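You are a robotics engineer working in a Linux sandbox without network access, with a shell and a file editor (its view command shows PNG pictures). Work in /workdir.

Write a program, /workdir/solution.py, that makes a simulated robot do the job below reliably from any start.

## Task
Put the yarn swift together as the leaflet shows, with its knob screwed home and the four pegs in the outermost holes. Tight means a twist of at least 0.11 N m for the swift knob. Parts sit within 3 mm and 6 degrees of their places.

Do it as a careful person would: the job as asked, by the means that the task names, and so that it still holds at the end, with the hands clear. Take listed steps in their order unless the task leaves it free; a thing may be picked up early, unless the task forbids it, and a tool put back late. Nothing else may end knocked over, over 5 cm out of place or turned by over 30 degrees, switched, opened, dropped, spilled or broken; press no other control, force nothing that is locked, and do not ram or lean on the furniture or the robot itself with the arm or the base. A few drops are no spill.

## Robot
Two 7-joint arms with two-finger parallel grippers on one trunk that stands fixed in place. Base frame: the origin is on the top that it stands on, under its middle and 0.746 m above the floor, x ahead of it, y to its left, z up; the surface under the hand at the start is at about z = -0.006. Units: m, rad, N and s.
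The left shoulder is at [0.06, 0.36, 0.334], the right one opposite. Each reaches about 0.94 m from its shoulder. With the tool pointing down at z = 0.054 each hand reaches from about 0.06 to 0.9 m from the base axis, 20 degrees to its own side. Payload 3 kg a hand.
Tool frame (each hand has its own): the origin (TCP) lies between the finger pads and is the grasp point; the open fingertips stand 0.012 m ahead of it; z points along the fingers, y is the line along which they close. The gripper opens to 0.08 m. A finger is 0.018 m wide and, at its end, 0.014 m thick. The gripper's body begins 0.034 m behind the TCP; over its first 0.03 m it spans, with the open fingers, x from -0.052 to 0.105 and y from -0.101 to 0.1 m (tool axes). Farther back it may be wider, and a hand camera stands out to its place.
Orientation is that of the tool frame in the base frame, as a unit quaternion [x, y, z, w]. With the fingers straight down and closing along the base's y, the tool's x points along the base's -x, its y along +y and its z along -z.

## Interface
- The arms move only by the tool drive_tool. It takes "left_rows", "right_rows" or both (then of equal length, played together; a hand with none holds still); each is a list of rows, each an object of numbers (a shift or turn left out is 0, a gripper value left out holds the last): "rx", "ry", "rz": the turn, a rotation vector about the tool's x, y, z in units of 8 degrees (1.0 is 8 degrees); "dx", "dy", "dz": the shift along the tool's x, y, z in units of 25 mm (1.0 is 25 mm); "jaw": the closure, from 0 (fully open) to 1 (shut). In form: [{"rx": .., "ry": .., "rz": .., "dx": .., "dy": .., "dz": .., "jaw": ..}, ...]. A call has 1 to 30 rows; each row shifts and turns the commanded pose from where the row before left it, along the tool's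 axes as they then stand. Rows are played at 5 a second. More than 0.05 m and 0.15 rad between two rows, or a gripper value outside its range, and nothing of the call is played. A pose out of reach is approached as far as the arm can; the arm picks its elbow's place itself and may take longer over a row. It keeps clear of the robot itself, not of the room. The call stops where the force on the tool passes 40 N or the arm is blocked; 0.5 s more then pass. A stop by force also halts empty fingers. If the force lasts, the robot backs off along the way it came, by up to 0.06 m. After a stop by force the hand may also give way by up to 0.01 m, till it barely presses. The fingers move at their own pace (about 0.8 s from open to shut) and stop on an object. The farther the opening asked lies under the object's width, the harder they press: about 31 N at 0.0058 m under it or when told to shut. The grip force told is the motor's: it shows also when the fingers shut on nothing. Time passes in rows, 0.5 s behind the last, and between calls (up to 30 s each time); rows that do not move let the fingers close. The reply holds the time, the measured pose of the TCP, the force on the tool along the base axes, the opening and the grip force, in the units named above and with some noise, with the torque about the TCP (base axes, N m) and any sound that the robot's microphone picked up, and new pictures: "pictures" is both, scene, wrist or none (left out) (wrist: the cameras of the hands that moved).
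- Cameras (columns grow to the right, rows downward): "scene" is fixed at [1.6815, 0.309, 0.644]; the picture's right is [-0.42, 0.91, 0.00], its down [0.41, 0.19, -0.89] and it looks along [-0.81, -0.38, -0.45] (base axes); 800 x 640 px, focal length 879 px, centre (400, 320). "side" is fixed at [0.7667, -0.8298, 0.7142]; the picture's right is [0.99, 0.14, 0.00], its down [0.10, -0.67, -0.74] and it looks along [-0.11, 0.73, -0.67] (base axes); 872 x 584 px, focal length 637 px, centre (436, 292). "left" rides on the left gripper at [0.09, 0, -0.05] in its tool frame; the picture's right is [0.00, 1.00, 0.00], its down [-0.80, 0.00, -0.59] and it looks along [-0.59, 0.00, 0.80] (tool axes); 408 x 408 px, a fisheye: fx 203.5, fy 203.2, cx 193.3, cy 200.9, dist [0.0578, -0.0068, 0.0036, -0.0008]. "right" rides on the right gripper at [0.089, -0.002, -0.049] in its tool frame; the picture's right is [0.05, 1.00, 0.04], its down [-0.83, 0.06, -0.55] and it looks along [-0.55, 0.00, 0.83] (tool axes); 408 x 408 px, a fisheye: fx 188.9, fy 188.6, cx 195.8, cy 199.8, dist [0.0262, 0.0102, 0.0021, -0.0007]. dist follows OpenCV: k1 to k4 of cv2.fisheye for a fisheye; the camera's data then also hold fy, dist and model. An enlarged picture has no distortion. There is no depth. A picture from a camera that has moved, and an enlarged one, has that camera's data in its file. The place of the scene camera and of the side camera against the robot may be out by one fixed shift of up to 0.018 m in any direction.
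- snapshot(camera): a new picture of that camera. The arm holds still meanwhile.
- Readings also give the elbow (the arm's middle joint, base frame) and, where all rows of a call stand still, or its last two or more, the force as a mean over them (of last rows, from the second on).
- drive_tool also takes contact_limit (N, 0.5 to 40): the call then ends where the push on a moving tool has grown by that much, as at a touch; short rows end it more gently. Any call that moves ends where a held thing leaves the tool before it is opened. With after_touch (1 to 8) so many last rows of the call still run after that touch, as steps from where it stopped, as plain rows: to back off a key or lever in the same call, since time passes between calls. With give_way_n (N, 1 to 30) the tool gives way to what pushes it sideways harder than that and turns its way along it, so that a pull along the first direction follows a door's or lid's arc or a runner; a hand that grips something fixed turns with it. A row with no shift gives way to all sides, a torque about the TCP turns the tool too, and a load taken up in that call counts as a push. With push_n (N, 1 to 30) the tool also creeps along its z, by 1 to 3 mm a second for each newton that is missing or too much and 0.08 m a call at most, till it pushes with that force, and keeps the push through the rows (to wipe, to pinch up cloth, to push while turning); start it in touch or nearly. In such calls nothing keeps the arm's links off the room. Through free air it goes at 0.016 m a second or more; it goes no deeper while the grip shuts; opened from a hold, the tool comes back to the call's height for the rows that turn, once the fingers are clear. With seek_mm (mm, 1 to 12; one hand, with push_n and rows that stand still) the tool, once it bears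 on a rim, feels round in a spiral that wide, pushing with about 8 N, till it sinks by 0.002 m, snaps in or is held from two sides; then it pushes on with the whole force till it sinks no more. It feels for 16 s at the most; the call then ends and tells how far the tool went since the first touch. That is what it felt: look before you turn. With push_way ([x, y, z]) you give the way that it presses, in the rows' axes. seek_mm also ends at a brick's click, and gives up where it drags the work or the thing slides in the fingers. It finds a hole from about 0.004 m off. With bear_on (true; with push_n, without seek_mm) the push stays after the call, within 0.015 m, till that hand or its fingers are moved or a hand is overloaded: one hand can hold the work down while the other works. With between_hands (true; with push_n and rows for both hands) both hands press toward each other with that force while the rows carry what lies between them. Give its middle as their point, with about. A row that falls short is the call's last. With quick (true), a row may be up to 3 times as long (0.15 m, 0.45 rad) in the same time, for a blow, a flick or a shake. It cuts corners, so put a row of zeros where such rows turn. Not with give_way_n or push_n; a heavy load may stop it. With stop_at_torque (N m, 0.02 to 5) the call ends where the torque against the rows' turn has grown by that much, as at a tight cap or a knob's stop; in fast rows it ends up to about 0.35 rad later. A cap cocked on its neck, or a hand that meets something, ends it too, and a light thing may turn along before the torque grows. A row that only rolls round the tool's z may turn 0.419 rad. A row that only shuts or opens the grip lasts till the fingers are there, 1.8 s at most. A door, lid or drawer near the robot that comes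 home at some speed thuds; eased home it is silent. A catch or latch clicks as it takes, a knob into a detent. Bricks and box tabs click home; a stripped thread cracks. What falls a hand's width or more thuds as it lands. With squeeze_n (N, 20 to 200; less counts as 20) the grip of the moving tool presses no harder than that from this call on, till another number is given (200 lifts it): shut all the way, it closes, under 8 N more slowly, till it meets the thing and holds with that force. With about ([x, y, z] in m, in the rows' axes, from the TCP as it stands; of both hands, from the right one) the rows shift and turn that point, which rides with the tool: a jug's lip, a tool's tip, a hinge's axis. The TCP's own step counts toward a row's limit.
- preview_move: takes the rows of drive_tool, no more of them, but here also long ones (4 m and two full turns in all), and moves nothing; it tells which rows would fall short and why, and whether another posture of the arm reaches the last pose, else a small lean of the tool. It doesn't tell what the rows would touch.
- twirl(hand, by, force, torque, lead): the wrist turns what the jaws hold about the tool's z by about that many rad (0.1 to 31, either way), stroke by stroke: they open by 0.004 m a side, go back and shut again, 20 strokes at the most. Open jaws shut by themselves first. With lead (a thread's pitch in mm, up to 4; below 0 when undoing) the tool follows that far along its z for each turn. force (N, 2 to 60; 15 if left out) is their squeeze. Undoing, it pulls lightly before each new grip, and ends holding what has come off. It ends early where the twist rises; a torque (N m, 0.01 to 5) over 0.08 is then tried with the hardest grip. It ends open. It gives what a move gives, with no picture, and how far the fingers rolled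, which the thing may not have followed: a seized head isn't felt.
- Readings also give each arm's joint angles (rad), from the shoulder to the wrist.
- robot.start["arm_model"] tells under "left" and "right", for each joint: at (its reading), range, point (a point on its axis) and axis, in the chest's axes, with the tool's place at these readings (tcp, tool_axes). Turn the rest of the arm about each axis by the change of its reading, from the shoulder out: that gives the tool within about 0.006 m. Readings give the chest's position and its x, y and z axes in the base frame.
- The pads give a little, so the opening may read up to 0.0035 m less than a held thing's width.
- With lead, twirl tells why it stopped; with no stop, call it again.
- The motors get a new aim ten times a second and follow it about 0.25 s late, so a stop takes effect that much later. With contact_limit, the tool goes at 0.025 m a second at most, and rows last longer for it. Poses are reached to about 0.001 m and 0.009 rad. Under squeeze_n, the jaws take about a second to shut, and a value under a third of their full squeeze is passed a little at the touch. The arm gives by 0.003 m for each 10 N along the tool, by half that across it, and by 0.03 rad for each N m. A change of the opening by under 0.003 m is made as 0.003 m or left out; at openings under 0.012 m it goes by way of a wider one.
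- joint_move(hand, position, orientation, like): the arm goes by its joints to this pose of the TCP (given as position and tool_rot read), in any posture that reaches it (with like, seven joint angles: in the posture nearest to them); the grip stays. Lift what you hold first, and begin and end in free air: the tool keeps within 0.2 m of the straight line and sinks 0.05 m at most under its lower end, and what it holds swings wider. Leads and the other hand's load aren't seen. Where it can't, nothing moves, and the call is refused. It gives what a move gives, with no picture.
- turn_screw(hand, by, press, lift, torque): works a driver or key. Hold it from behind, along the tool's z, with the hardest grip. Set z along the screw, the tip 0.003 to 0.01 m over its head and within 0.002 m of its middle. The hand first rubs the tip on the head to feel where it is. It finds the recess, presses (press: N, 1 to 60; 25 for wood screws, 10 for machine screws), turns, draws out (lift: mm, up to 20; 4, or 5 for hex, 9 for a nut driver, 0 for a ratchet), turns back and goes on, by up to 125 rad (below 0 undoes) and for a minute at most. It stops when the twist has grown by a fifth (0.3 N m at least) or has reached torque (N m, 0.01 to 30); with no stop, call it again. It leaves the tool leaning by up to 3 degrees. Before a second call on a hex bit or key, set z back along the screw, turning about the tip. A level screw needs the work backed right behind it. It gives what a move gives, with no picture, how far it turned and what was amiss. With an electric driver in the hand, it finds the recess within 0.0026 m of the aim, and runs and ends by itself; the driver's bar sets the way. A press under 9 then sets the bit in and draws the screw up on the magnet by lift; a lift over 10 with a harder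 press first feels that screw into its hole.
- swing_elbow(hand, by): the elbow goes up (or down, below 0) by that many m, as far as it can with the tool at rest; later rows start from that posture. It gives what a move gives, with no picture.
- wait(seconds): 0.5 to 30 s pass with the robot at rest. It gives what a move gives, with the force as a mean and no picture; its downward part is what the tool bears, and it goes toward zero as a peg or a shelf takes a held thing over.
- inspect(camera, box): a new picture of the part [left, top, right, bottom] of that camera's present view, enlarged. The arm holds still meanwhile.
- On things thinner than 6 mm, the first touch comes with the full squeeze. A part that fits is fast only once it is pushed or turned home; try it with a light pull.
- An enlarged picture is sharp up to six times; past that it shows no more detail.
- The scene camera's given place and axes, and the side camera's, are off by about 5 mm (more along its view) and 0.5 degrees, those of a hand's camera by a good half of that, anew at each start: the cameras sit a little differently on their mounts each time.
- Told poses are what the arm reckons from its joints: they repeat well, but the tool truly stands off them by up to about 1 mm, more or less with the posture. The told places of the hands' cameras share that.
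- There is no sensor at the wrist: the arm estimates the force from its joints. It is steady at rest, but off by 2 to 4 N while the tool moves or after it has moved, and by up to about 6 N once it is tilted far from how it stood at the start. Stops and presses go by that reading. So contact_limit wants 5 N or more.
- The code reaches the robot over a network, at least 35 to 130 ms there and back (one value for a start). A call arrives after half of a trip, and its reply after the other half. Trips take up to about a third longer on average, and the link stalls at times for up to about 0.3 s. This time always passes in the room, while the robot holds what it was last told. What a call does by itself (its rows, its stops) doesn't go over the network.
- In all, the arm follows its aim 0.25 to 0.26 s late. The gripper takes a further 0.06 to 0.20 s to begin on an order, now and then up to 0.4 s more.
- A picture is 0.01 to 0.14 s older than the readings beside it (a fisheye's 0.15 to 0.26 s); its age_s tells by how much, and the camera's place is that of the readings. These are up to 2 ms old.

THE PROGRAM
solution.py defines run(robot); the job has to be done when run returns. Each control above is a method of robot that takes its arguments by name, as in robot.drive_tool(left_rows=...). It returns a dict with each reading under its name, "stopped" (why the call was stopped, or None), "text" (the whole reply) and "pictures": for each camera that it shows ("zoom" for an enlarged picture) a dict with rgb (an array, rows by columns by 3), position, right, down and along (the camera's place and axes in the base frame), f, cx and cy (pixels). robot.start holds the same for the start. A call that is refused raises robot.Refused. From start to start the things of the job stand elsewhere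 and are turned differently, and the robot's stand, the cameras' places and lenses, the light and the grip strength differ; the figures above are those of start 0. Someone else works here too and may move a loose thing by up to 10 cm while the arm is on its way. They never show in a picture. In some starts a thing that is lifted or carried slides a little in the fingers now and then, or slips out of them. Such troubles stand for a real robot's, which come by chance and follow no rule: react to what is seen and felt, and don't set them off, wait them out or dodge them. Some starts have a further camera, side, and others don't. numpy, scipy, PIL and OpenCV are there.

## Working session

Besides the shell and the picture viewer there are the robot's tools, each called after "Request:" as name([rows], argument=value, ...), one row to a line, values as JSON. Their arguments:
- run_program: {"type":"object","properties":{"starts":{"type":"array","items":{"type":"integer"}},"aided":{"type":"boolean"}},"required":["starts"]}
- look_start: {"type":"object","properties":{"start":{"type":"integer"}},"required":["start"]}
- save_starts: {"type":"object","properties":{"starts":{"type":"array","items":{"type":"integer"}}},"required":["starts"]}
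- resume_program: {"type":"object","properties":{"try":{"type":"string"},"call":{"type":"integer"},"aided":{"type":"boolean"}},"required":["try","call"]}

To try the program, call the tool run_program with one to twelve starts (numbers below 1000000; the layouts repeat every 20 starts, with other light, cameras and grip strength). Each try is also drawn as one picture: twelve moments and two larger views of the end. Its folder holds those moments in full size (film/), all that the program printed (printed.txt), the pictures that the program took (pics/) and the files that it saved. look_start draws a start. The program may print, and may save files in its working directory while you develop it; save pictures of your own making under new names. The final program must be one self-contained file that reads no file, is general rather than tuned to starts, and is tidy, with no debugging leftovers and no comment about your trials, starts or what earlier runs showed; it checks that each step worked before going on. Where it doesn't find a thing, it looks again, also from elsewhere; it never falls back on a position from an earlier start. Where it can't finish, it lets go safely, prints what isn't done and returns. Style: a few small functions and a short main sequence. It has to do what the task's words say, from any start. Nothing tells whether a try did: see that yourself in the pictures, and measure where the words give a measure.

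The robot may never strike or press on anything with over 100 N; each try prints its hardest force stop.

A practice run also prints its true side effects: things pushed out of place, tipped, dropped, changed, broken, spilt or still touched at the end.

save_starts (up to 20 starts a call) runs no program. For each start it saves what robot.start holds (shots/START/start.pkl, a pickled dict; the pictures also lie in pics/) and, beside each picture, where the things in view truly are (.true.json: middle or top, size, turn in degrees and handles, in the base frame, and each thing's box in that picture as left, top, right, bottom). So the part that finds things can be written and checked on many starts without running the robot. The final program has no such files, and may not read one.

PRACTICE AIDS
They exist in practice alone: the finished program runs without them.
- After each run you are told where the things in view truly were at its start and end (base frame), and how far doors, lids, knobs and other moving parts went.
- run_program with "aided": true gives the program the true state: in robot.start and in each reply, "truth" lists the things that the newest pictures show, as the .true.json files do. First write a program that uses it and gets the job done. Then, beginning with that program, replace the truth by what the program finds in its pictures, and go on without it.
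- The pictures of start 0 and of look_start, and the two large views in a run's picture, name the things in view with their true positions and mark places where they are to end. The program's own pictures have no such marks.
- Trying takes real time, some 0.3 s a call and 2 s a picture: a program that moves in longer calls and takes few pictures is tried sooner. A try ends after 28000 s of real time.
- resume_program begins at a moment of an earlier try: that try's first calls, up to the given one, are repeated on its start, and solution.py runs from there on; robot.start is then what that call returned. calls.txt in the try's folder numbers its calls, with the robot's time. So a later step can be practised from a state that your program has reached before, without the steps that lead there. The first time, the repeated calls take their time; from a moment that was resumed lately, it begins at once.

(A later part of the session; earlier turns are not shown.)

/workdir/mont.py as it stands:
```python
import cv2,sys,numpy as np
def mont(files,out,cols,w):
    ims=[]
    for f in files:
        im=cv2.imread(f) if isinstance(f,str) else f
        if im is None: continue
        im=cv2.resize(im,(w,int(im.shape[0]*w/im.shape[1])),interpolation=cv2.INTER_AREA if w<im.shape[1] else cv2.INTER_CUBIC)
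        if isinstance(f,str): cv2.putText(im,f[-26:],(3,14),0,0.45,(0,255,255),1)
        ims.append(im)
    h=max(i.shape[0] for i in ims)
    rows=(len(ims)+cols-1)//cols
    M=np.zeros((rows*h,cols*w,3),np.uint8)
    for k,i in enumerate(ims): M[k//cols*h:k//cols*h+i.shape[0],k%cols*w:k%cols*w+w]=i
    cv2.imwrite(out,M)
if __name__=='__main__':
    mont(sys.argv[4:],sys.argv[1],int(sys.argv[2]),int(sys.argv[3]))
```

View /workdir/v/a.png

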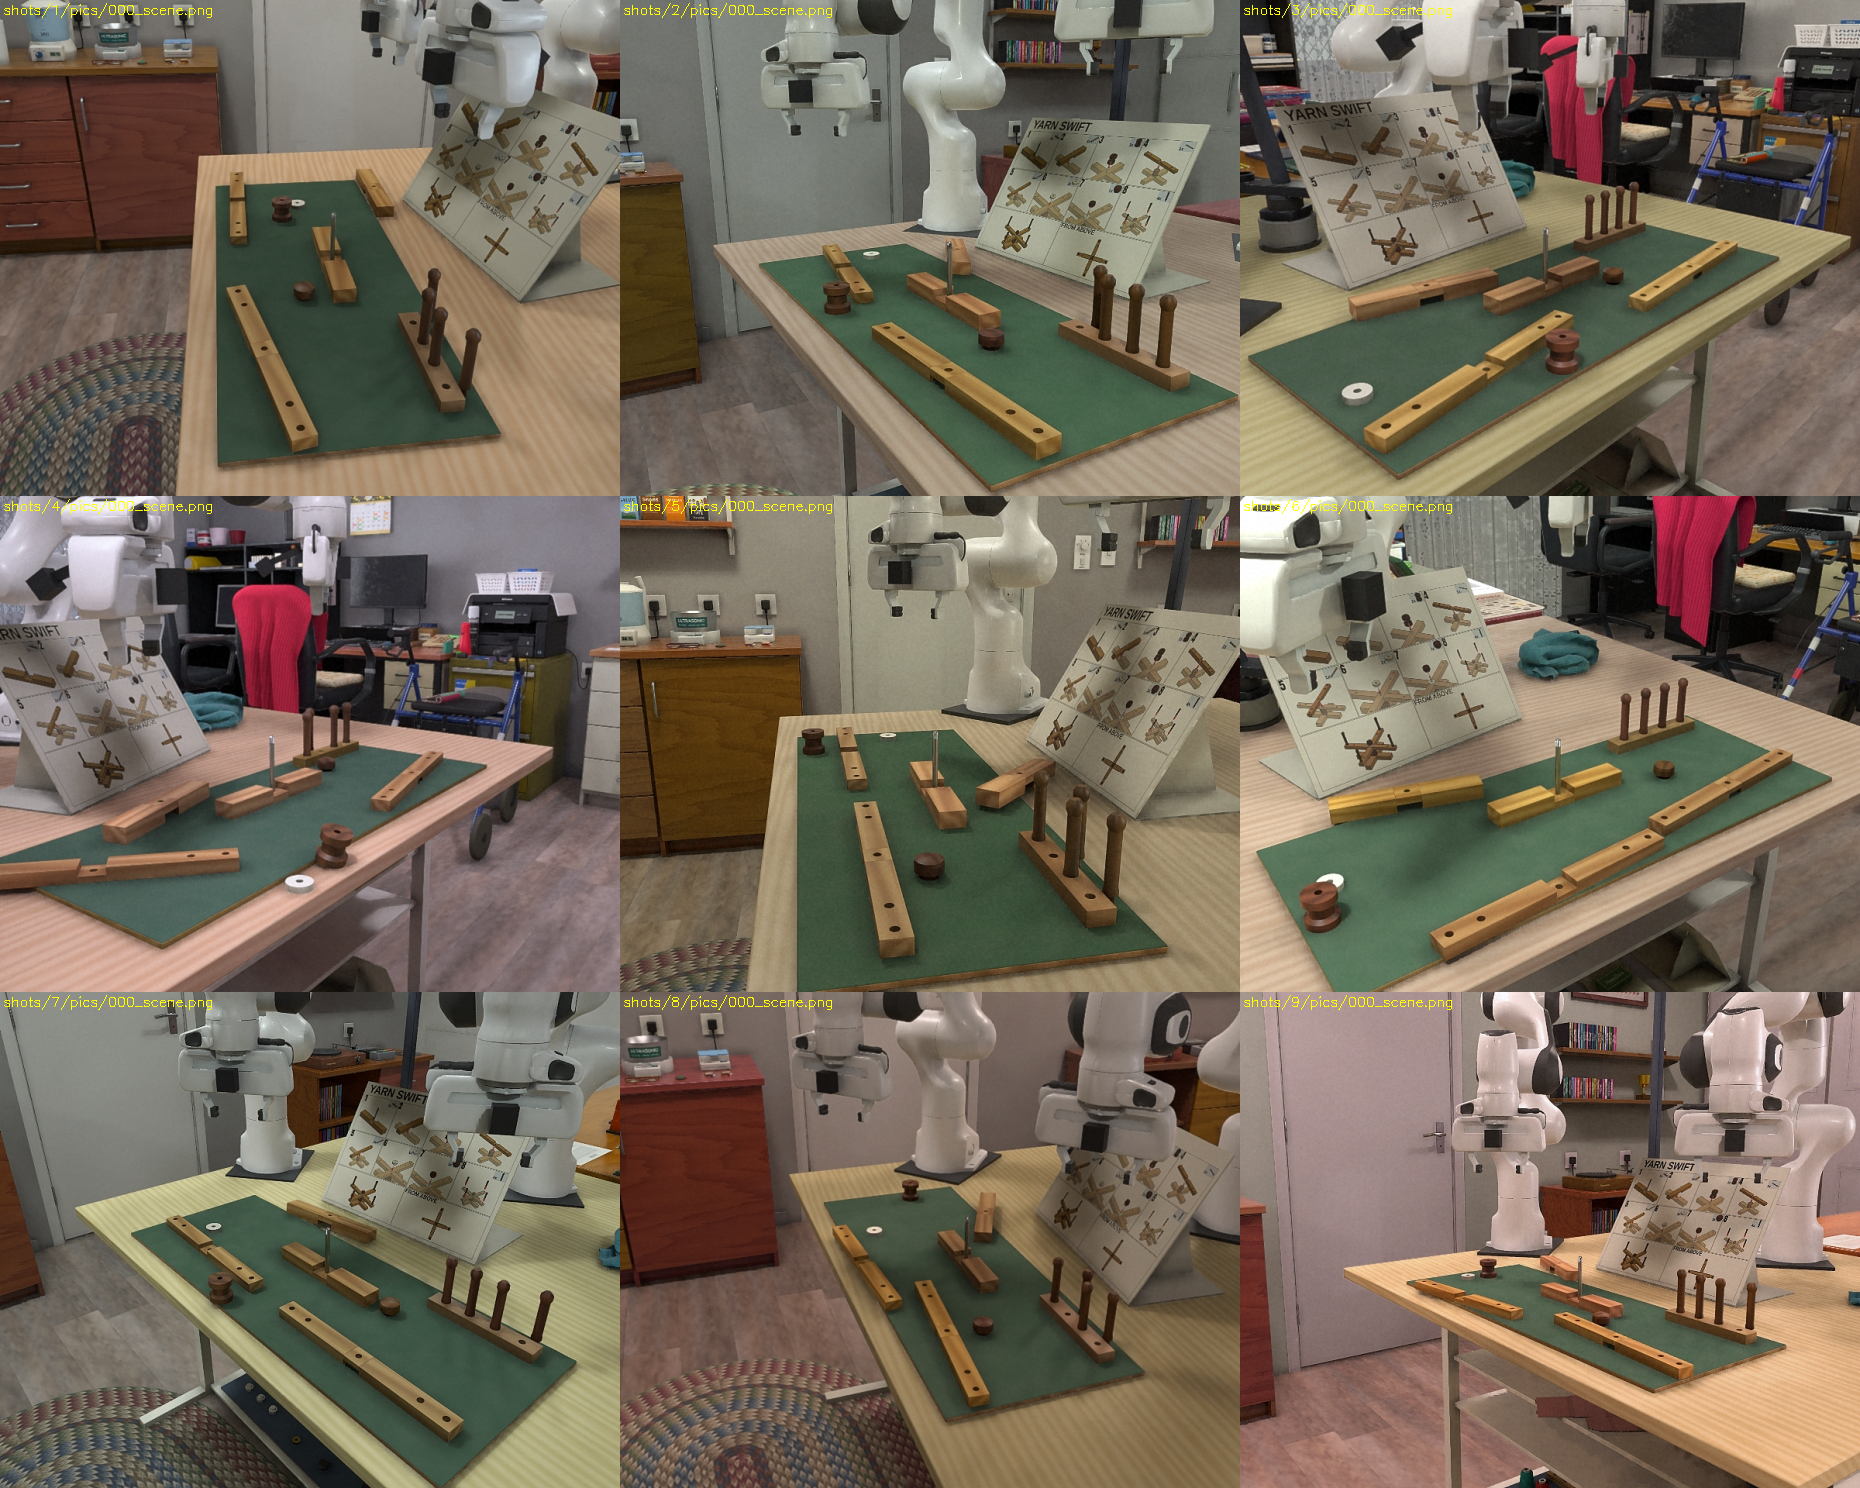

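View /workdir/v/b.png

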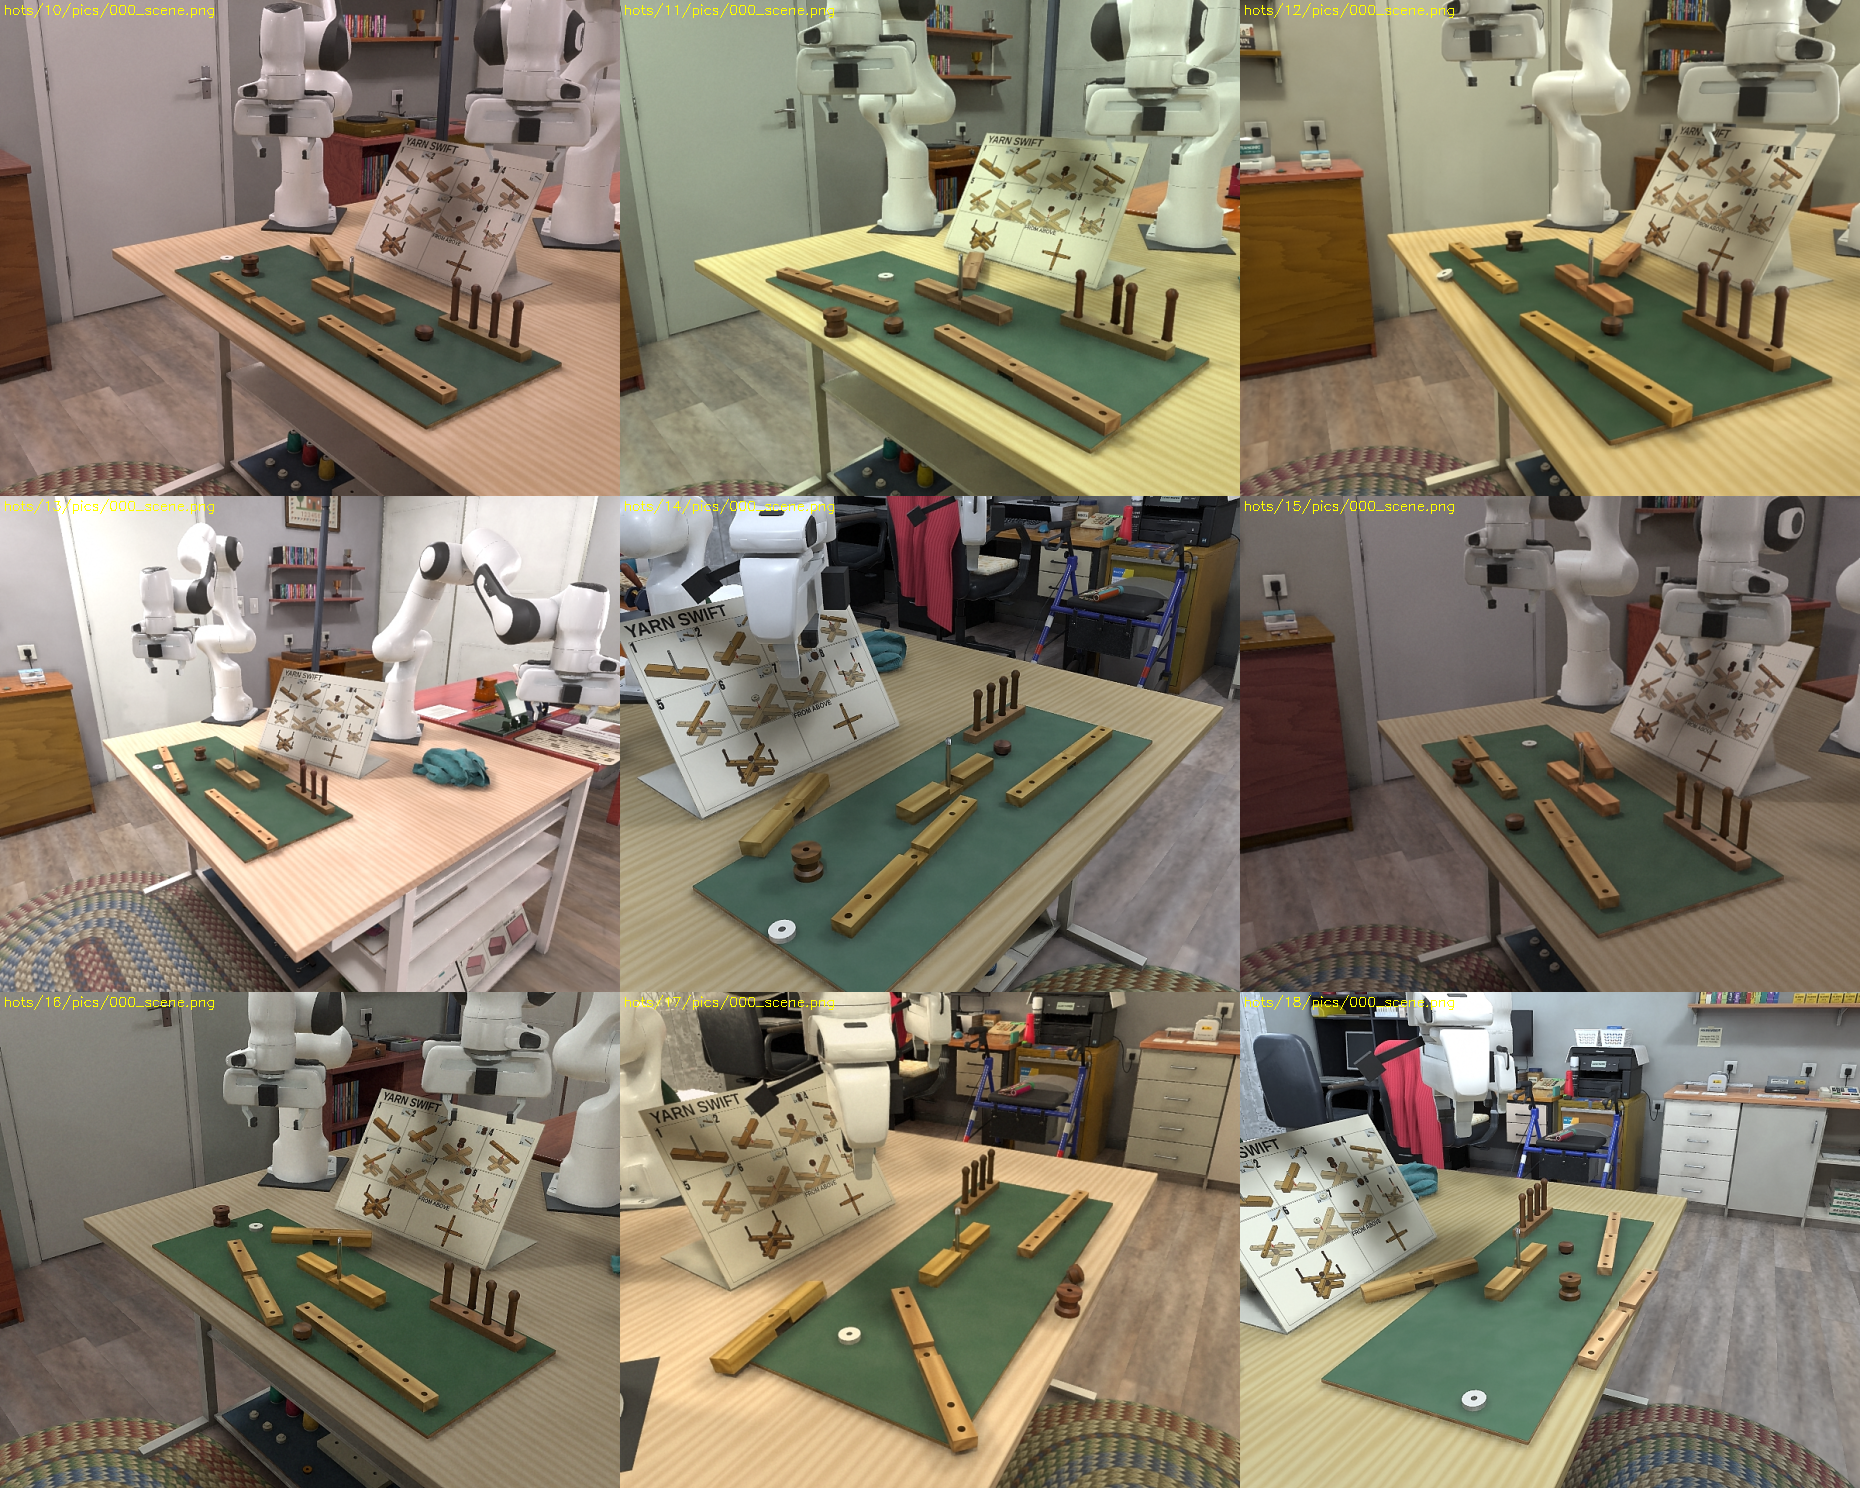

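```bash
cd /workdir; cat > truth.py <<'E'
import pickle,json,glob,numpy as np
def truth(s):
    T={}
    for f in glob.glob(f'shots/{s}/pics/*.true.json'):
        for t in json.load(open(f))['things']: T[(t['name'],tuple(t['centre']))]=t
    return [t for k,t in sorted(T.items())]
E
python3 -c "
from truth import *
for nm in ['spindle foot','green project board','cross foot','swift arm','turned spacer','nylon ring','swift knob','yarn swift leaflet']:
  print(nm)
  for s in range(20):
    T=truth(s)
    sp=[t for t in T if t['name']=='spindle foot'][0]
    a=np.radians(sp['yaw']);R=np.array([[np.cos(a),np.sin(a)],[-np.sin(a),np.cos(a)]])
    o=''
    for t in T:
      if t['name']==nm:
        l=R@(np.array(t['centre'][:2])-sp['centre'][:2])*1000
        dR=np.hypot(t['centre'][0]-.06,t['centre'][1]+.36);dL=np.hypot(t['centre'][0]-.06,t['centre'][1]-.36)
        o+=f\" ({l[0]:.0f},{l[1]:.0f}) y{(t.get('yaw',0)-sp['yaw']*(nm!='spindle foot')+90)%180-90:.0f} t{t.get('tilt')} s{'/'.join(str(round(x*1000)) for x in t['size'])} z{t['foot_top_z'][0]*1000:.0f} R{dR:.2f} L{dL:.2f}\"
    if nm=='green project board' and s>4: continue
    print(s,o)
"
```

```text
spindle foot
0  (0,0) y50 t0 s214/35/98 z1 R0.62 L0.74
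1  (0,0) y78 t0 s217/35/100 z1 R0.72 L0.81
2  (0,0) y53 t0 s215/35/99 z8 R0.61 L0.75
3  (0,0) y59 t0 s216/35/99 z-1 R0.51 L0.67
4  (0,0) y60 t0 s211/35/97 z0 R0.64 L0.71
5  (0,0) y52 t0 s219/36/101 z-1 R0.63 L0.72
6  (0,0) y50 t0 s214/35/98 z-1 R0.60 L0.78
7  (0,0) y53 t0 s220/36/101 z3 R0.62 L0.71
8  (0,0) y50 t0 s217/36/100 z0 R0.57 L0.63
9  (0,0) y49 t0 s207/34/95 z0 R0.61 L0.72
10  (0,0) y48 t0 s209/34/96 z1 R0.60 L0.76
11  (0,0) y57 t0 s204/33/94 z5 R0.63 L0.73
12  (0,0) y49 t0 s209/34/96 z4 R0.60 L0.73
13  (0,0) y56 t0 s209/34/96 z2 R0.64 L0.68
14  (0,0) y53 t0 s204/33/94 z-1 R0.62 L0.72
15  (0,0) y58 t0 s214/35/98 z6 R0.64 L0.71
16  (0,0) y54 t0 s209/34/96 z2 R0.61 L0.76
17  (0,0) y46 t0 s205/34/94 z7 R0.60 L0.73
18  (0,0) y45 t0 s209/34/96 z5 R0.59 L0.76
19  (0,0) y46 t0 s206/34/95 z6 R0.53 L0.77
green project board
0  (-0,-34) y0 t0 s777/311/25 z-6 R0.63 L0.78
1  (0,-35) y0 t0 s788/315/26 z-7 R0.75 L0.85
2  (0,-34) y0 t0 s782/313/25 z0 R0.62 L0.78
3  (1,-34) y0 t0 s786/314/26 z-9 R0.53 L0.70
4  (-0,-34) y0 t0 s767/307/25 z-8 R0.66 L0.74
cross foot
0  (-166,95) y1 t0 s214/35/23 z1 R0.42 L0.67
1  (-311,145) y-1 t0 s217/35/24 z-7 R0.47 L0.87
2  (-219,146) y-28 t5 s215/35/23 z0 R0.34 L0.66
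3  (-144,99) y-14 t0 s216/35/24 z-1 R0.33 L0.64
4  (-154,74) y15 t0 s211/35/23 z0 R0.47 L0.67
5  (-23,135) y-43 t4 s219/36/24 z-9 R0.57 L0.58
6  (-182,114) y-16 t0 s214/35/23 z-1 R0.39 L0.69
7  (-161,154) y10 t7 s220/36/24 z-5 R0.41 L0.59
8  (-175,120) y-27 t0 s217/36/24 z0 R0.37 L0.54
9  (-256,153) y-21 t5 s207/34/23 z-8 R0.32 L0.62
10  (-252,132) y-26 t6 s209/34/23 z-6 R0.32 L0.67
11  (-111,144) y-52 t4 s204/33/22 z-2 R0.46 L0.61
12  (-137,146) y-45 t4 s209/34/23 z-3 R0.42 L0.60
13  (-58,134) y3 t12 s209/34/23 z-6 R0.54 L0.55
14  (-194,141) y22 t5 s204/33/22 z-8 R0.39 L0.62
15  (-138,102) y-17 t0 s214/35/23 z6 R0.47 L0.63
16  (-160,95) y43 t0 s209/34/23 z2 R0.42 L0.70
17  (-302,135) y4 t15 s205/34/22 z0 R0.27 L0.65
18  (-97,151) y-38 t4 s209/34/23 z-3 R0.45 L0.62
19  (-85,141) y-35 t4 s206/34/23 z-1 R0.39 L0.64
swift arm
0  (-231,-112) y6 t0 s320/29/17 z1 R0.50 L0.89 (219,-124) y-2 t180 s320/29/17 z1 R0.87 L0.89
1  (-264,-149) y-1 t0 s325/30/18 z1 R0.76 L1.07 (229,-129) y11 t180 s325/30/18 z1 R0.96 L0.89
2  (-235,-76) y-11 t0 s323/29/18 z8 R0.48 L0.87 (220,-131) y2 t180 s323/29/18 z8 R0.86 L0.89
3  (-226,-123) y9 t0 s324/29/18 z-1 R0.44 L0.87 (201,-125) y6 t180 s324/29/18 z-1 R0.75 L0.77
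4  (-333,-18) y-44 t0 s316/29/17 z0 R0.42 L0.83 (198,-131) y11 t180 s316/29/17 z0 R0.88 L0.85
5  (-224,-104) y-1 t0 s328/30/18 z-1 R0.51 L0.85 (203,-108) y-1 t180 s328/30/18 z-1 R0.86 L0.85
6  (-125,-174) y3 t0 s321/29/18 z-1 R0.63 L0.96 (216,-127) y7 t180 s321/29/18 z-1 R0.86 L0.92
7  (-213,-114) y-2 t0 s330/30/18 z3 R0.52 L0.86 (203,-123) y0 t180 s330/30/18 z3 R0.86 L0.85
8  (-55,-185) y3 t0 s326/30/18 z0 R0.60 L0.81 (222,-126) y-6 t180 s326/30/18 z0 R0.82 L0.78
9  (-150,-166) y6 t0 s311/28/17 z0 R0.58 L0.90 (221,-111) y-4 t180 s311/28/17 z0 R0.86 L0.86
10  (-113,-148) y-2 t0 s313/28/17 z1 R0.60 L0.91 (202,-108) y-3 t180 s313/28/17 z1 R0.83 L0.89
11  (-209,-126) y9 t0 s307/28/17 z5 R0.56 L0.89 (218,-123) y-6 t180 s307/28/17 z5 R0.88 L0.86
12  (-219,-124) y2 t0 s313/28/17 z4 R0.50 L0.89 (231,-125) y7 t180 s313/28/17 z4 R0.86 L0.89
13  (-194,-132) y-10 t0 s314/29/17 z2 R0.56 L0.84 (222,-114) y0 t180 s314/29/17 z2 R0.89 L0.82
14  (-165,-70) y8 t0 s306/28/17 z-1 R0.53 L0.82 (184,-100) y-1 t180 s306/28/17 z-1 R0.83 L0.84
15  (-196,-114) y-4 t0 s321/29/17 z6 R0.56 L0.86 (187,-120) y-10 t180 s321/29/17 z6 R0.86 L0.83
16  (-111,-119) y-22 t0 s314/29/17 z2 R0.60 L0.89 (190,-129) y-5 t180 s314/29/17 z2 R0.84 L0.89
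17  (-261,-88) y45 t0 s307/28/17 z7 R0.44 L0.85 (212,-109) y-3 t180 s307/28/17 z7 R0.84 L0.88
18  (-58,-218) y-5 t0 s313/28/17 z-3 R0.67 L0.98 (214,-120) y11 t180 s313/28/17 z5 R0.83 L0.91
19  (-342,7) y34 t0 s310/28/17 z6 R0.28 L0.86 (216,-114) y8 t180 s310/28/17 z6 R0.77 L0.89
turned spacer
0  (-51,-181) y-84 t0 s39/37/39 z1 R0.68 L0.93
1  (-203,-65) y3 t0 s39/37/39 z1 R0.70 L0.96
2  (-66,-151) y-85 t0 s39/37/39 z8 R0.65 L0.91
3  (-150,-171) y-7 t0 s39/37/39 z-1 R0.52 L0.88
4  (-137,-203) y23 t14 s38/36/38 z-9 R0.68 L0.93
5  (-280,-163) y-47 t0 s40/38/40 z-1 R0.53 L0.92
6  (-363,-65) y34 t0 s39/37/39 z-1 R0.41 L0.93
7  (-67,-181) y70 t0 s40/38/40 z3 R0.67 L0.90
8  (-350,6) y29 t0 s39/38/39 z0 R0.25 L0.71
9  (-307,-13) y-29 t0 s38/36/38 z0 R0.36 L0.79
10  (-258,-67) y43 t0 s38/36/38 z1 R0.44 L0.86
11  (-67,-211) y-20 t0 s37/35/37 z-2 R0.72 L0.94
12  (-325,-11) y86 t0 s38/36/38 z4 R0.35 L0.81
13  (-195,-29) y-4 t0 s38/36/38 z2 R0.49 L0.74
14  (-265,18) y-4 t0 s37/35/37 z-1 R0.39 L0.76
15  (-154,-175) y-72 t0 s39/37/39 z6 R0.64 L0.90
16  (-374,-14) y-11 t0 s38/36/38 z2 R0.37 L0.89
17  (-56,-211) y-30 t0 s37/35/37 z0 R0.67 L0.94
18  (-41,-117) y-10 t0 s38/36/38 z5 R0.61 L0.88
19  (27,-182) y-59 t0 s38/36/38 z6 R0.66 L0.95
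nylon ring
0  (-207,-66) y38 t0 s31/30/8 z1 R0.49 L0.84
1  (-259,-27) y-22 t0 s32/30/8 z1 R0.65 L0.96
2  (-320,13) y76 t0 s31/30/8 z8 R0.36 L0.83
3  (-349,-57) y-17 t0 s31/30/8 z-1 R0.34 L0.88
4  (-211,-207) y64 t0 s31/29/8 z-8 R0.64 L0.96
5  (-345,-20) y62 t0 s32/30/8 z-1 R0.37 L0.81
6  (-337,-10) y-64 t0 s31/30/8 z-1 R0.37 L0.87
7  (-298,-54) y-26 t0 s32/30/8 z3 R0.42 L0.83
8  (-194,-125) y-3 t0 s32/30/8 z0 R0.46 L0.78
9  (-319,-59) y-45 t0 s30/29/8 z0 R0.39 L0.84
10  (-362,-64) y-17 t0 s30/29/8 z1 R0.38 L0.89
11  (-204,-6) y79 t0 s30/28/7 z5 R0.47 L0.78
12  (-209,-195) y28 t19 s30/29/8 z-5 R0.56 L0.95
13  (-202,-166) y-24 t0 s30/29/8 z2 R0.58 L0.87
14  (-356,-40) y-38 t0 s30/28/7 z-1 R0.38 L0.85
15  (-267,18) y-57 t0 s31/30/8 z6 R0.42 L0.76
16  (-303,29) y68 t0 s30/29/8 z2 R0.37 L0.81
17  (-272,27) y10 t0 s30/28/7 z7 R0.35 L0.74
18  (-345,-98) y-57 t0 s30/29/8 z5 R0.40 L0.92
19  (-187,-196) y76 t16 s30/29/8 z-2 R0.53 L0.99
swift knob
0  (126,-180) y-64 t0 s33/33/22 z1 R0.82 L0.93
1  (87,-58) y77 t0 s33/33/23 z1 R0.82 L0.84
2  (159,-33) y74 t0 s33/33/22 z8 R0.76 L0.79
3  (97,-53) y50 t0 s33/33/23 z-1 R0.62 L0.70
4  (180,24) y-67 t0 s33/33/22 z0 R0.79 L0.69
5  (228,-56) y66 t0 s34/34/23 z-1 R0.86 L0.81
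6  (179,-34) y80 t0 s33/33/22 z-1 R0.78 L0.82
7  (145,8) y85 t0 s34/34/23 z3 R0.75 L0.71
8  (220,-63) y-83 t0 s34/34/23 z0 R0.80 L0.72
9  (121,-52) y-61 t0 s32/32/22 z0 R0.74 L0.78
10  (189,4) y15 t0 s32/32/22 z1 R0.78 L0.78
11  (3,-150) y-10 t0 s32/32/21 z5 R0.72 L0.88
12  (158,-52) y6 t0 s32/32/22 z4 R0.77 L0.80
13  (1,-167) y14 t0 s32/32/22 z2 R0.73 L0.85
14  (164,7) y78 t0 s32/32/21 z-1 R0.77 L0.73
15  (75,-165) y-46 t0 s33/33/22 z6 R0.79 L0.87
16  (92,-164) y77 t0 s32/32/22 z2 R0.78 L0.92
17  (33,-198) y-46 t56 s32/32/21 z-8 R0.73 L0.93
18  (131,-47) y-46 t0 s32/32/22 z5 R0.73 L0.82
19  (160,-18) y-76 t0 s32/32/22 z6 R0.68 L0.79
yarn swift leaflet
0  (-7,316) y8 t0 s420/193/265 z-6 R0.54 L0.43
1  (-89,330) y10 t0 s420/193/265 z-7 R0.41 L0.58
2  (-101,347) y3 t0 s420/193/265 z0 R0.42 L0.43
3  (4,339) y5 t0 s420/193/265 z-9 R0.44 L0.36
4  (-37,347) y16 t0 s420/193/265 z-8 R0.50 L0.38
5  (-92,344) y0 t0 s420/193/265 z-9 R0.48 L0.38
6  (-92,347) y11 t0 s420/193/265 z-8 R0.43 L0.44
7  (-72,339) y3 t0 s420/193/265 z-5 R0.49 L0.38
8  (23,327) y-6 t0 s420/193/265 z-8 R0.59 L0.30
9  (-28,344) y-1 t0 s420/193/265 z-8 R0.54 L0.38
10  (-61,329) y-1 t0 s420/193/265 z-6 R0.48 L0.43
11  (-100,347) y0 t0 s420/193/265 z-2 R0.44 L0.41
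12  (-100,347) y0 t0 s420/193/265 z-3 R0.45 L0.40
13 
14  (-61,327) y-2 t0 s420/193/265 z-8 R0.49 L0.41
15  (-74,335) y3 t0 s420/193/265 z-1 R0.48 L0.39
16  (-75,345) y2 t0 s420/193/265 z-6 R0.44 L0.43
17  (-39,340) y-6 t0 s420/193/265 z0 R0.53 L0.39
18 
19  (-100,347) y0 t0 s420/193/265 z-1 R0.36 L0.45
```

```bash
cd /workdir; python3 -c "
from truth import *
for s in range(20):
    T=truth(s)
    sp=[t for t in T if t['name']=='spindle foot'][0]
    a=np.radians(sp['yaw']);R=np.array([[np.cos(a),np.sin(a)],[-np.sin(a),np.cos(a)]])
    o=''
    for t in T:
      if t['name']=='skein peg':
        l=R@(np.array(t['centre'][:2])-sp['centre'][:2])*1000
        dR=np.hypot(t['centre'][0]-.06,t['centre'][1]+.36);dL=np.hypot(t['centre'][0]-.06,t['centre'][1]-.36)
        o+=f\" ({l[0]:.0f},{l[1]:.0f}) t{t.get('tilt')} z{(t['foot_top_z'][0]-sp['foot_top_z'][0])*1000:.0f}\"
    d=pickle.load(open(f'shots/{s}/start.pkl','rb'))
    print(s,o,f'R{dR:.2f} L{dL:.2f}',[ (k,v['rgb'].shape[1],round(v['f'])) for k,v in d['pictures'].items()], set(t['name'] for t in T)-{'spindle foot','green project board','cross foot','swift arm','turned spacer','nylon ring','swift knob','yarn swift leaflet','skein peg'})
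    if s in (13,18): print(d['left_position'],d['right_position'],d['left_tool_rot'],d['right_tool_rot'])
"
```

```text
0  (194,78) t0 z2 (238,77) t0 z2 (289,103) t0 z0 (325,77) t0 z2 R0.90 L0.74 [('scene', 800, 879), ('right', 408, 189), ('left', 408, 204), ('side', 872, 637)] set()
1  (191,104) t0 z-1 (330,104) t0 z-1 (241,80) t0 z1 (285,80) t0 z1 R0.86 L0.67 [('scene', 800, 762), ('right', 408, 196), ('left', 408, 201), ('side', 872, 802)] set()
2  (200,104) t0 z0 (239,78) t0 z2 (284,77) t0 z2 (328,77) t0 z2 R0.88 L0.72 [('scene', 800, 792), ('right', 408, 192), ('left', 408, 188), ('side', 872, 802)] set()
3  (196,79) t0 z2 (240,80) t0 z2 (284,80) t0 z2 (328,81) t0 z2 R0.78 L0.58 [('scene', 800, 820), ('right', 408, 212), ('left', 408, 210), ('side', 872, 802)] set()
4  (192,75) t0 z2 (234,98) t0 z0 (278,74) t0 z2 (321,73) t0 z2 R0.90 L0.68 [('scene', 800, 850), ('right', 408, 196), ('left', 408, 203), ('side', 872, 802)] set()
5  (200,79) t0 z2 (249,104) t0 z0 (289,79) t0 z2 (329,102) t0 z0 R0.92 L0.70 [('scene', 800, 804), ('right', 408, 205), ('left', 408, 209), ('side', 872, 802)] set()
6  (195,77) t0 z2 (238,77) t0 z2 (282,78) t0 z2 (325,77) t0 z2 R0.88 L0.76 [('scene', 800, 864), ('right', 408, 194), ('left', 408, 207), ('side', 872, 596)] set()
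7  (200,82) t0 z2 (245,82) t0 z2 (290,82) t0 z2 (344,107) t0 z0 R0.91 L0.68 [('scene', 800, 679), ('right', 408, 196), ('left', 408, 215), ('side', 872, 802)] set()
8  (197,78) t0 z2 (246,103) t0 z0 (286,77) t0 z2 (321,101) t0 z0 R0.87 L0.61 [('scene', 800, 879), ('right', 408, 193), ('left', 408, 209), ('side', 872, 681)] set()
9  (190,75) t0 z2 (231,74) t0 z2 (274,74) t0 z2 (318,99) t0 z0 R0.89 L0.70 [('scene', 800, 879), ('right', 408, 202), ('left', 408, 213), ('side', 872, 639)] set()
10  (190,76) t0 z2 (233,76) t0 z2 (275,77) t0 z2 (318,77) t0 z2 R0.88 L0.75 [('scene', 800, 879), ('right', 408, 198), ('left', 408, 208), ('side', 872, 802)] set()
11  (186,74) t0 z2 (236,98) t0 z0 (269,74) t0 z2 (317,96) t0 z0 R0.88 L0.68 [('scene', 800, 710), ('right', 408, 206), ('left', 408, 211), ('side', 872, 631)] {'teal t-shirt'}
12  (190,75) t0 z2 (233,75) t0 z2 (275,75) t0 z2 (310,97) t0 z0 R0.87 L0.71 [('scene', 800, 737), ('right', 408, 188), ('left', 408, 214), ('side', 872, 628)] set()
13  (194,102) t0 z0 (233,77) t0 z2 (275,78) t0 z2 (318,78) t0 z2 R0.92 L0.67 [('scene', 800, 540), ('right', 408, 196), ('left', 408, 196), ('side', 872, 802)] {'teal t-shirt'}
[0.5549, 0.7865, 0.2469] [0.5621, -0.2779, 0.2972] [0.0, 1.0, 0.0, 0.001] [-0.003, 1.0, -0.001, 0.0]
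14  (185,75) t0 z2 (227,76) t0 z2 (268,76) t0 z2 (311,76) t0 z2 R0.89 L0.71 [('scene', 800, 820), ('right', 408, 202), ('left', 408, 202), ('side', 872, 641)] set()
15  (194,79) t0 z2 (273,105) t0 z0 (237,79) t0 z2 (317,102) t0 z0 R0.90 L0.65 [('scene', 800, 879), ('right', 408, 211), ('left', 408, 204), ('side', 872, 802)] set()
16  (190,75) t0 z2 (228,98) t0 z0 (276,74) t0 z2 (319,75) t0 z2 R0.87 L0.72 [('scene', 800, 879), ('right', 408, 202), ('left', 408, 194), ('side', 872, 605)] set()
17  (187,75) t0 z2 (228,75) t0 z2 (270,74) t0 z2 (312,74) t0 z2 R0.88 L0.74 [('scene', 800, 726), ('right', 408, 192), ('left', 408, 212), ('side', 872, 591)] set()
18  (190,78) t0 z1 (232,78) t0 z1 (275,78) t0 z1 (317,78) t0 z1 R0.87 L0.76 [('scene', 800, 666), ('right', 408, 193), ('left', 408, 197), ('side', 872, 706)] {'teal t-shirt'}
[0.6805, 0.1629, 0.2728] [0.4686, -0.3346, 0.3322] [-0.001, 1.0, -0.001, 0.0] [-0.001, 1.0, 0.0, 0.0]
19  (188,76) t0 z2 (230,75) t0 z2 (264,101) t0 z0 (315,76) t0 z2 R0.79 L0.73 [('scene', 800, 722), ('right', 408, 195), ('left', 408, 199), ('side', 872, 644)] set()
```

Request:
look_start(start=17)

```text
time_s: 0.0
left_position: [0.6239, 0.122, 0.3031]
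left_tool_rot: [0.0, 1.0, 0.0, 0.0]
left_wrist_force: [0.0, 0.0, 0.0]
left_moment: [0.0, 0.0, 0.0]
left_finger_gap: 0.08
left_grasp_force: 0.0
left_joint angles: [0.304, 0.216, 0.103, 1.864, -0.024, 1.063, 0.415]
left_elbow: [0.1991, 0.308, 0.625]
right_position: [0.4253, -0.3225, 0.2772]
right_tool_rot: [0.0, 1.0, 0.0, 0.0]
right_wrist_force: [0.0, 0.0, 0.0]
right_moment: [0.0, 0.0, 0.0]
right_finger_gap: 0.08
right_grasp_force: 0.1
right_joint angles: [0.024, -0.49, 0.079, 2.712, 0.047, 0.92, 0.066]
right_elbow: [-0.017, -0.3552, 0.651]
chest position: [-0.0001, 0.0002, 0.3339]
chest axes: [[1.0, -0.0003, 0.0], [0.0003, 1.0, 0.0], [0.0, 0.0, 1.0]]
pictures: runs/003_start17/pics/000_scene.png, runs/003_start17/pics/000_right.png, runs/003_start17/pics/000_left.png, runs/003_start17/pics/000_side.png
```

```bash
cd /workdir; python3 mont.py v/a.png 2 872 runs/003_start17/pics/000_scene.png shots/17/pics/000_side.png shots/1/pics/000_side.png shots/19/pics/000_side.png
```

```text
(no output)
```

View /workdir/v/a.png

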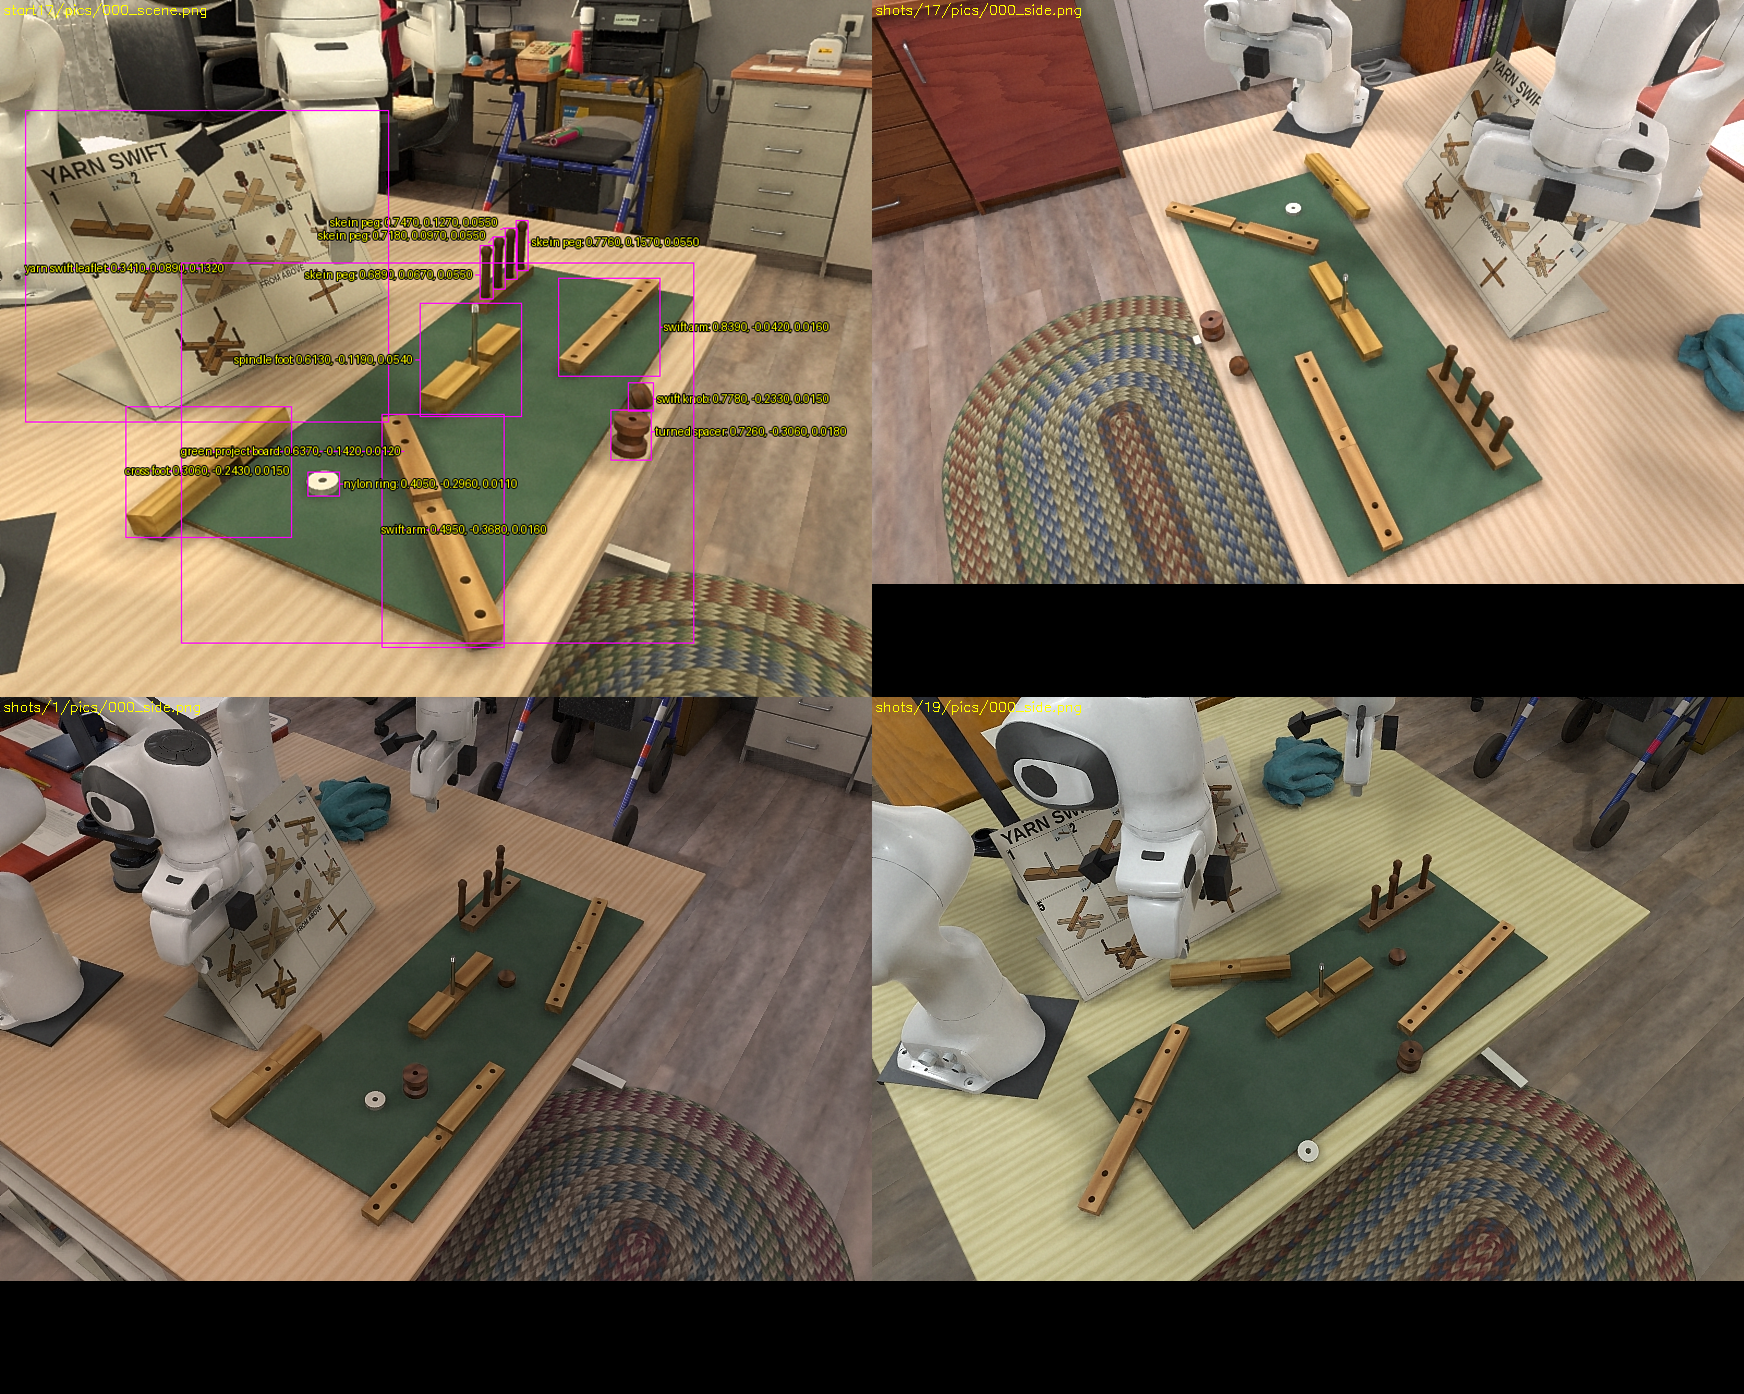

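Request:
save_starts(starts=[20,21,22,24,33,37,41,57,1001,1017,500013,77777])

```text
shots/20: start.pkl, pics/000_scene.true.json, pics/000_right.true.json, pics/000_left.true.json, pics/000_side.true.json
shots/21: start.pkl, pics/000_scene.true.json, pics/000_right.true.json, pics/000_left.true.json, pics/000_side.true.json
shots/22: start.pkl, pics/000_scene.true.json, pics/000_right.true.json, pics/000_left.true.json, pics/000_side.true.json
shots/24: start.pkl, pics/000_scene.true.json, pics/000_right.true.json, pics/000_left.true.json, pics/000_side.true.json
shots/33: start.pkl, pics/000_scene.true.json, pics/000_right.true.json, pics/000_left.true.json, pics/000_side.true.json
shots/37: start.pkl, pics/000_scene.true.json, pics/000_right.true.json, pics/000_left.true.json, pics/000_side.true.json
shots/41: start.pkl, pics/000_scene.true.json, pics/000_right.true.json, pics/000_left.true.json, pics/000_side.true.json
shots/57: start.pkl, pics/000_scene.true.json, pics/000_right.true.json, pics/000_left.true.json, pics/000_side.true.json
shots/1001: start.pkl, pics/000_scene.true.json, pics/000_right.true.json, pics/000_left.true.json, pics/000_side.true.json
shots/1017: start.pkl, pics/000_scene.true.json, pics/000_right.true.json, pics/000_left.true.json, pics/000_side.true.json
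shots/500013: start.pkl, pics/000_scene.true.json, pics/000_right.true.json, pics/000_left.true.json, pics/000_side.true.json
shots/77777: start.pkl, pics/000_scene.true.json, pics/000_right.true.json, pics/000_left.true.json, pics/000_side.true.json
```

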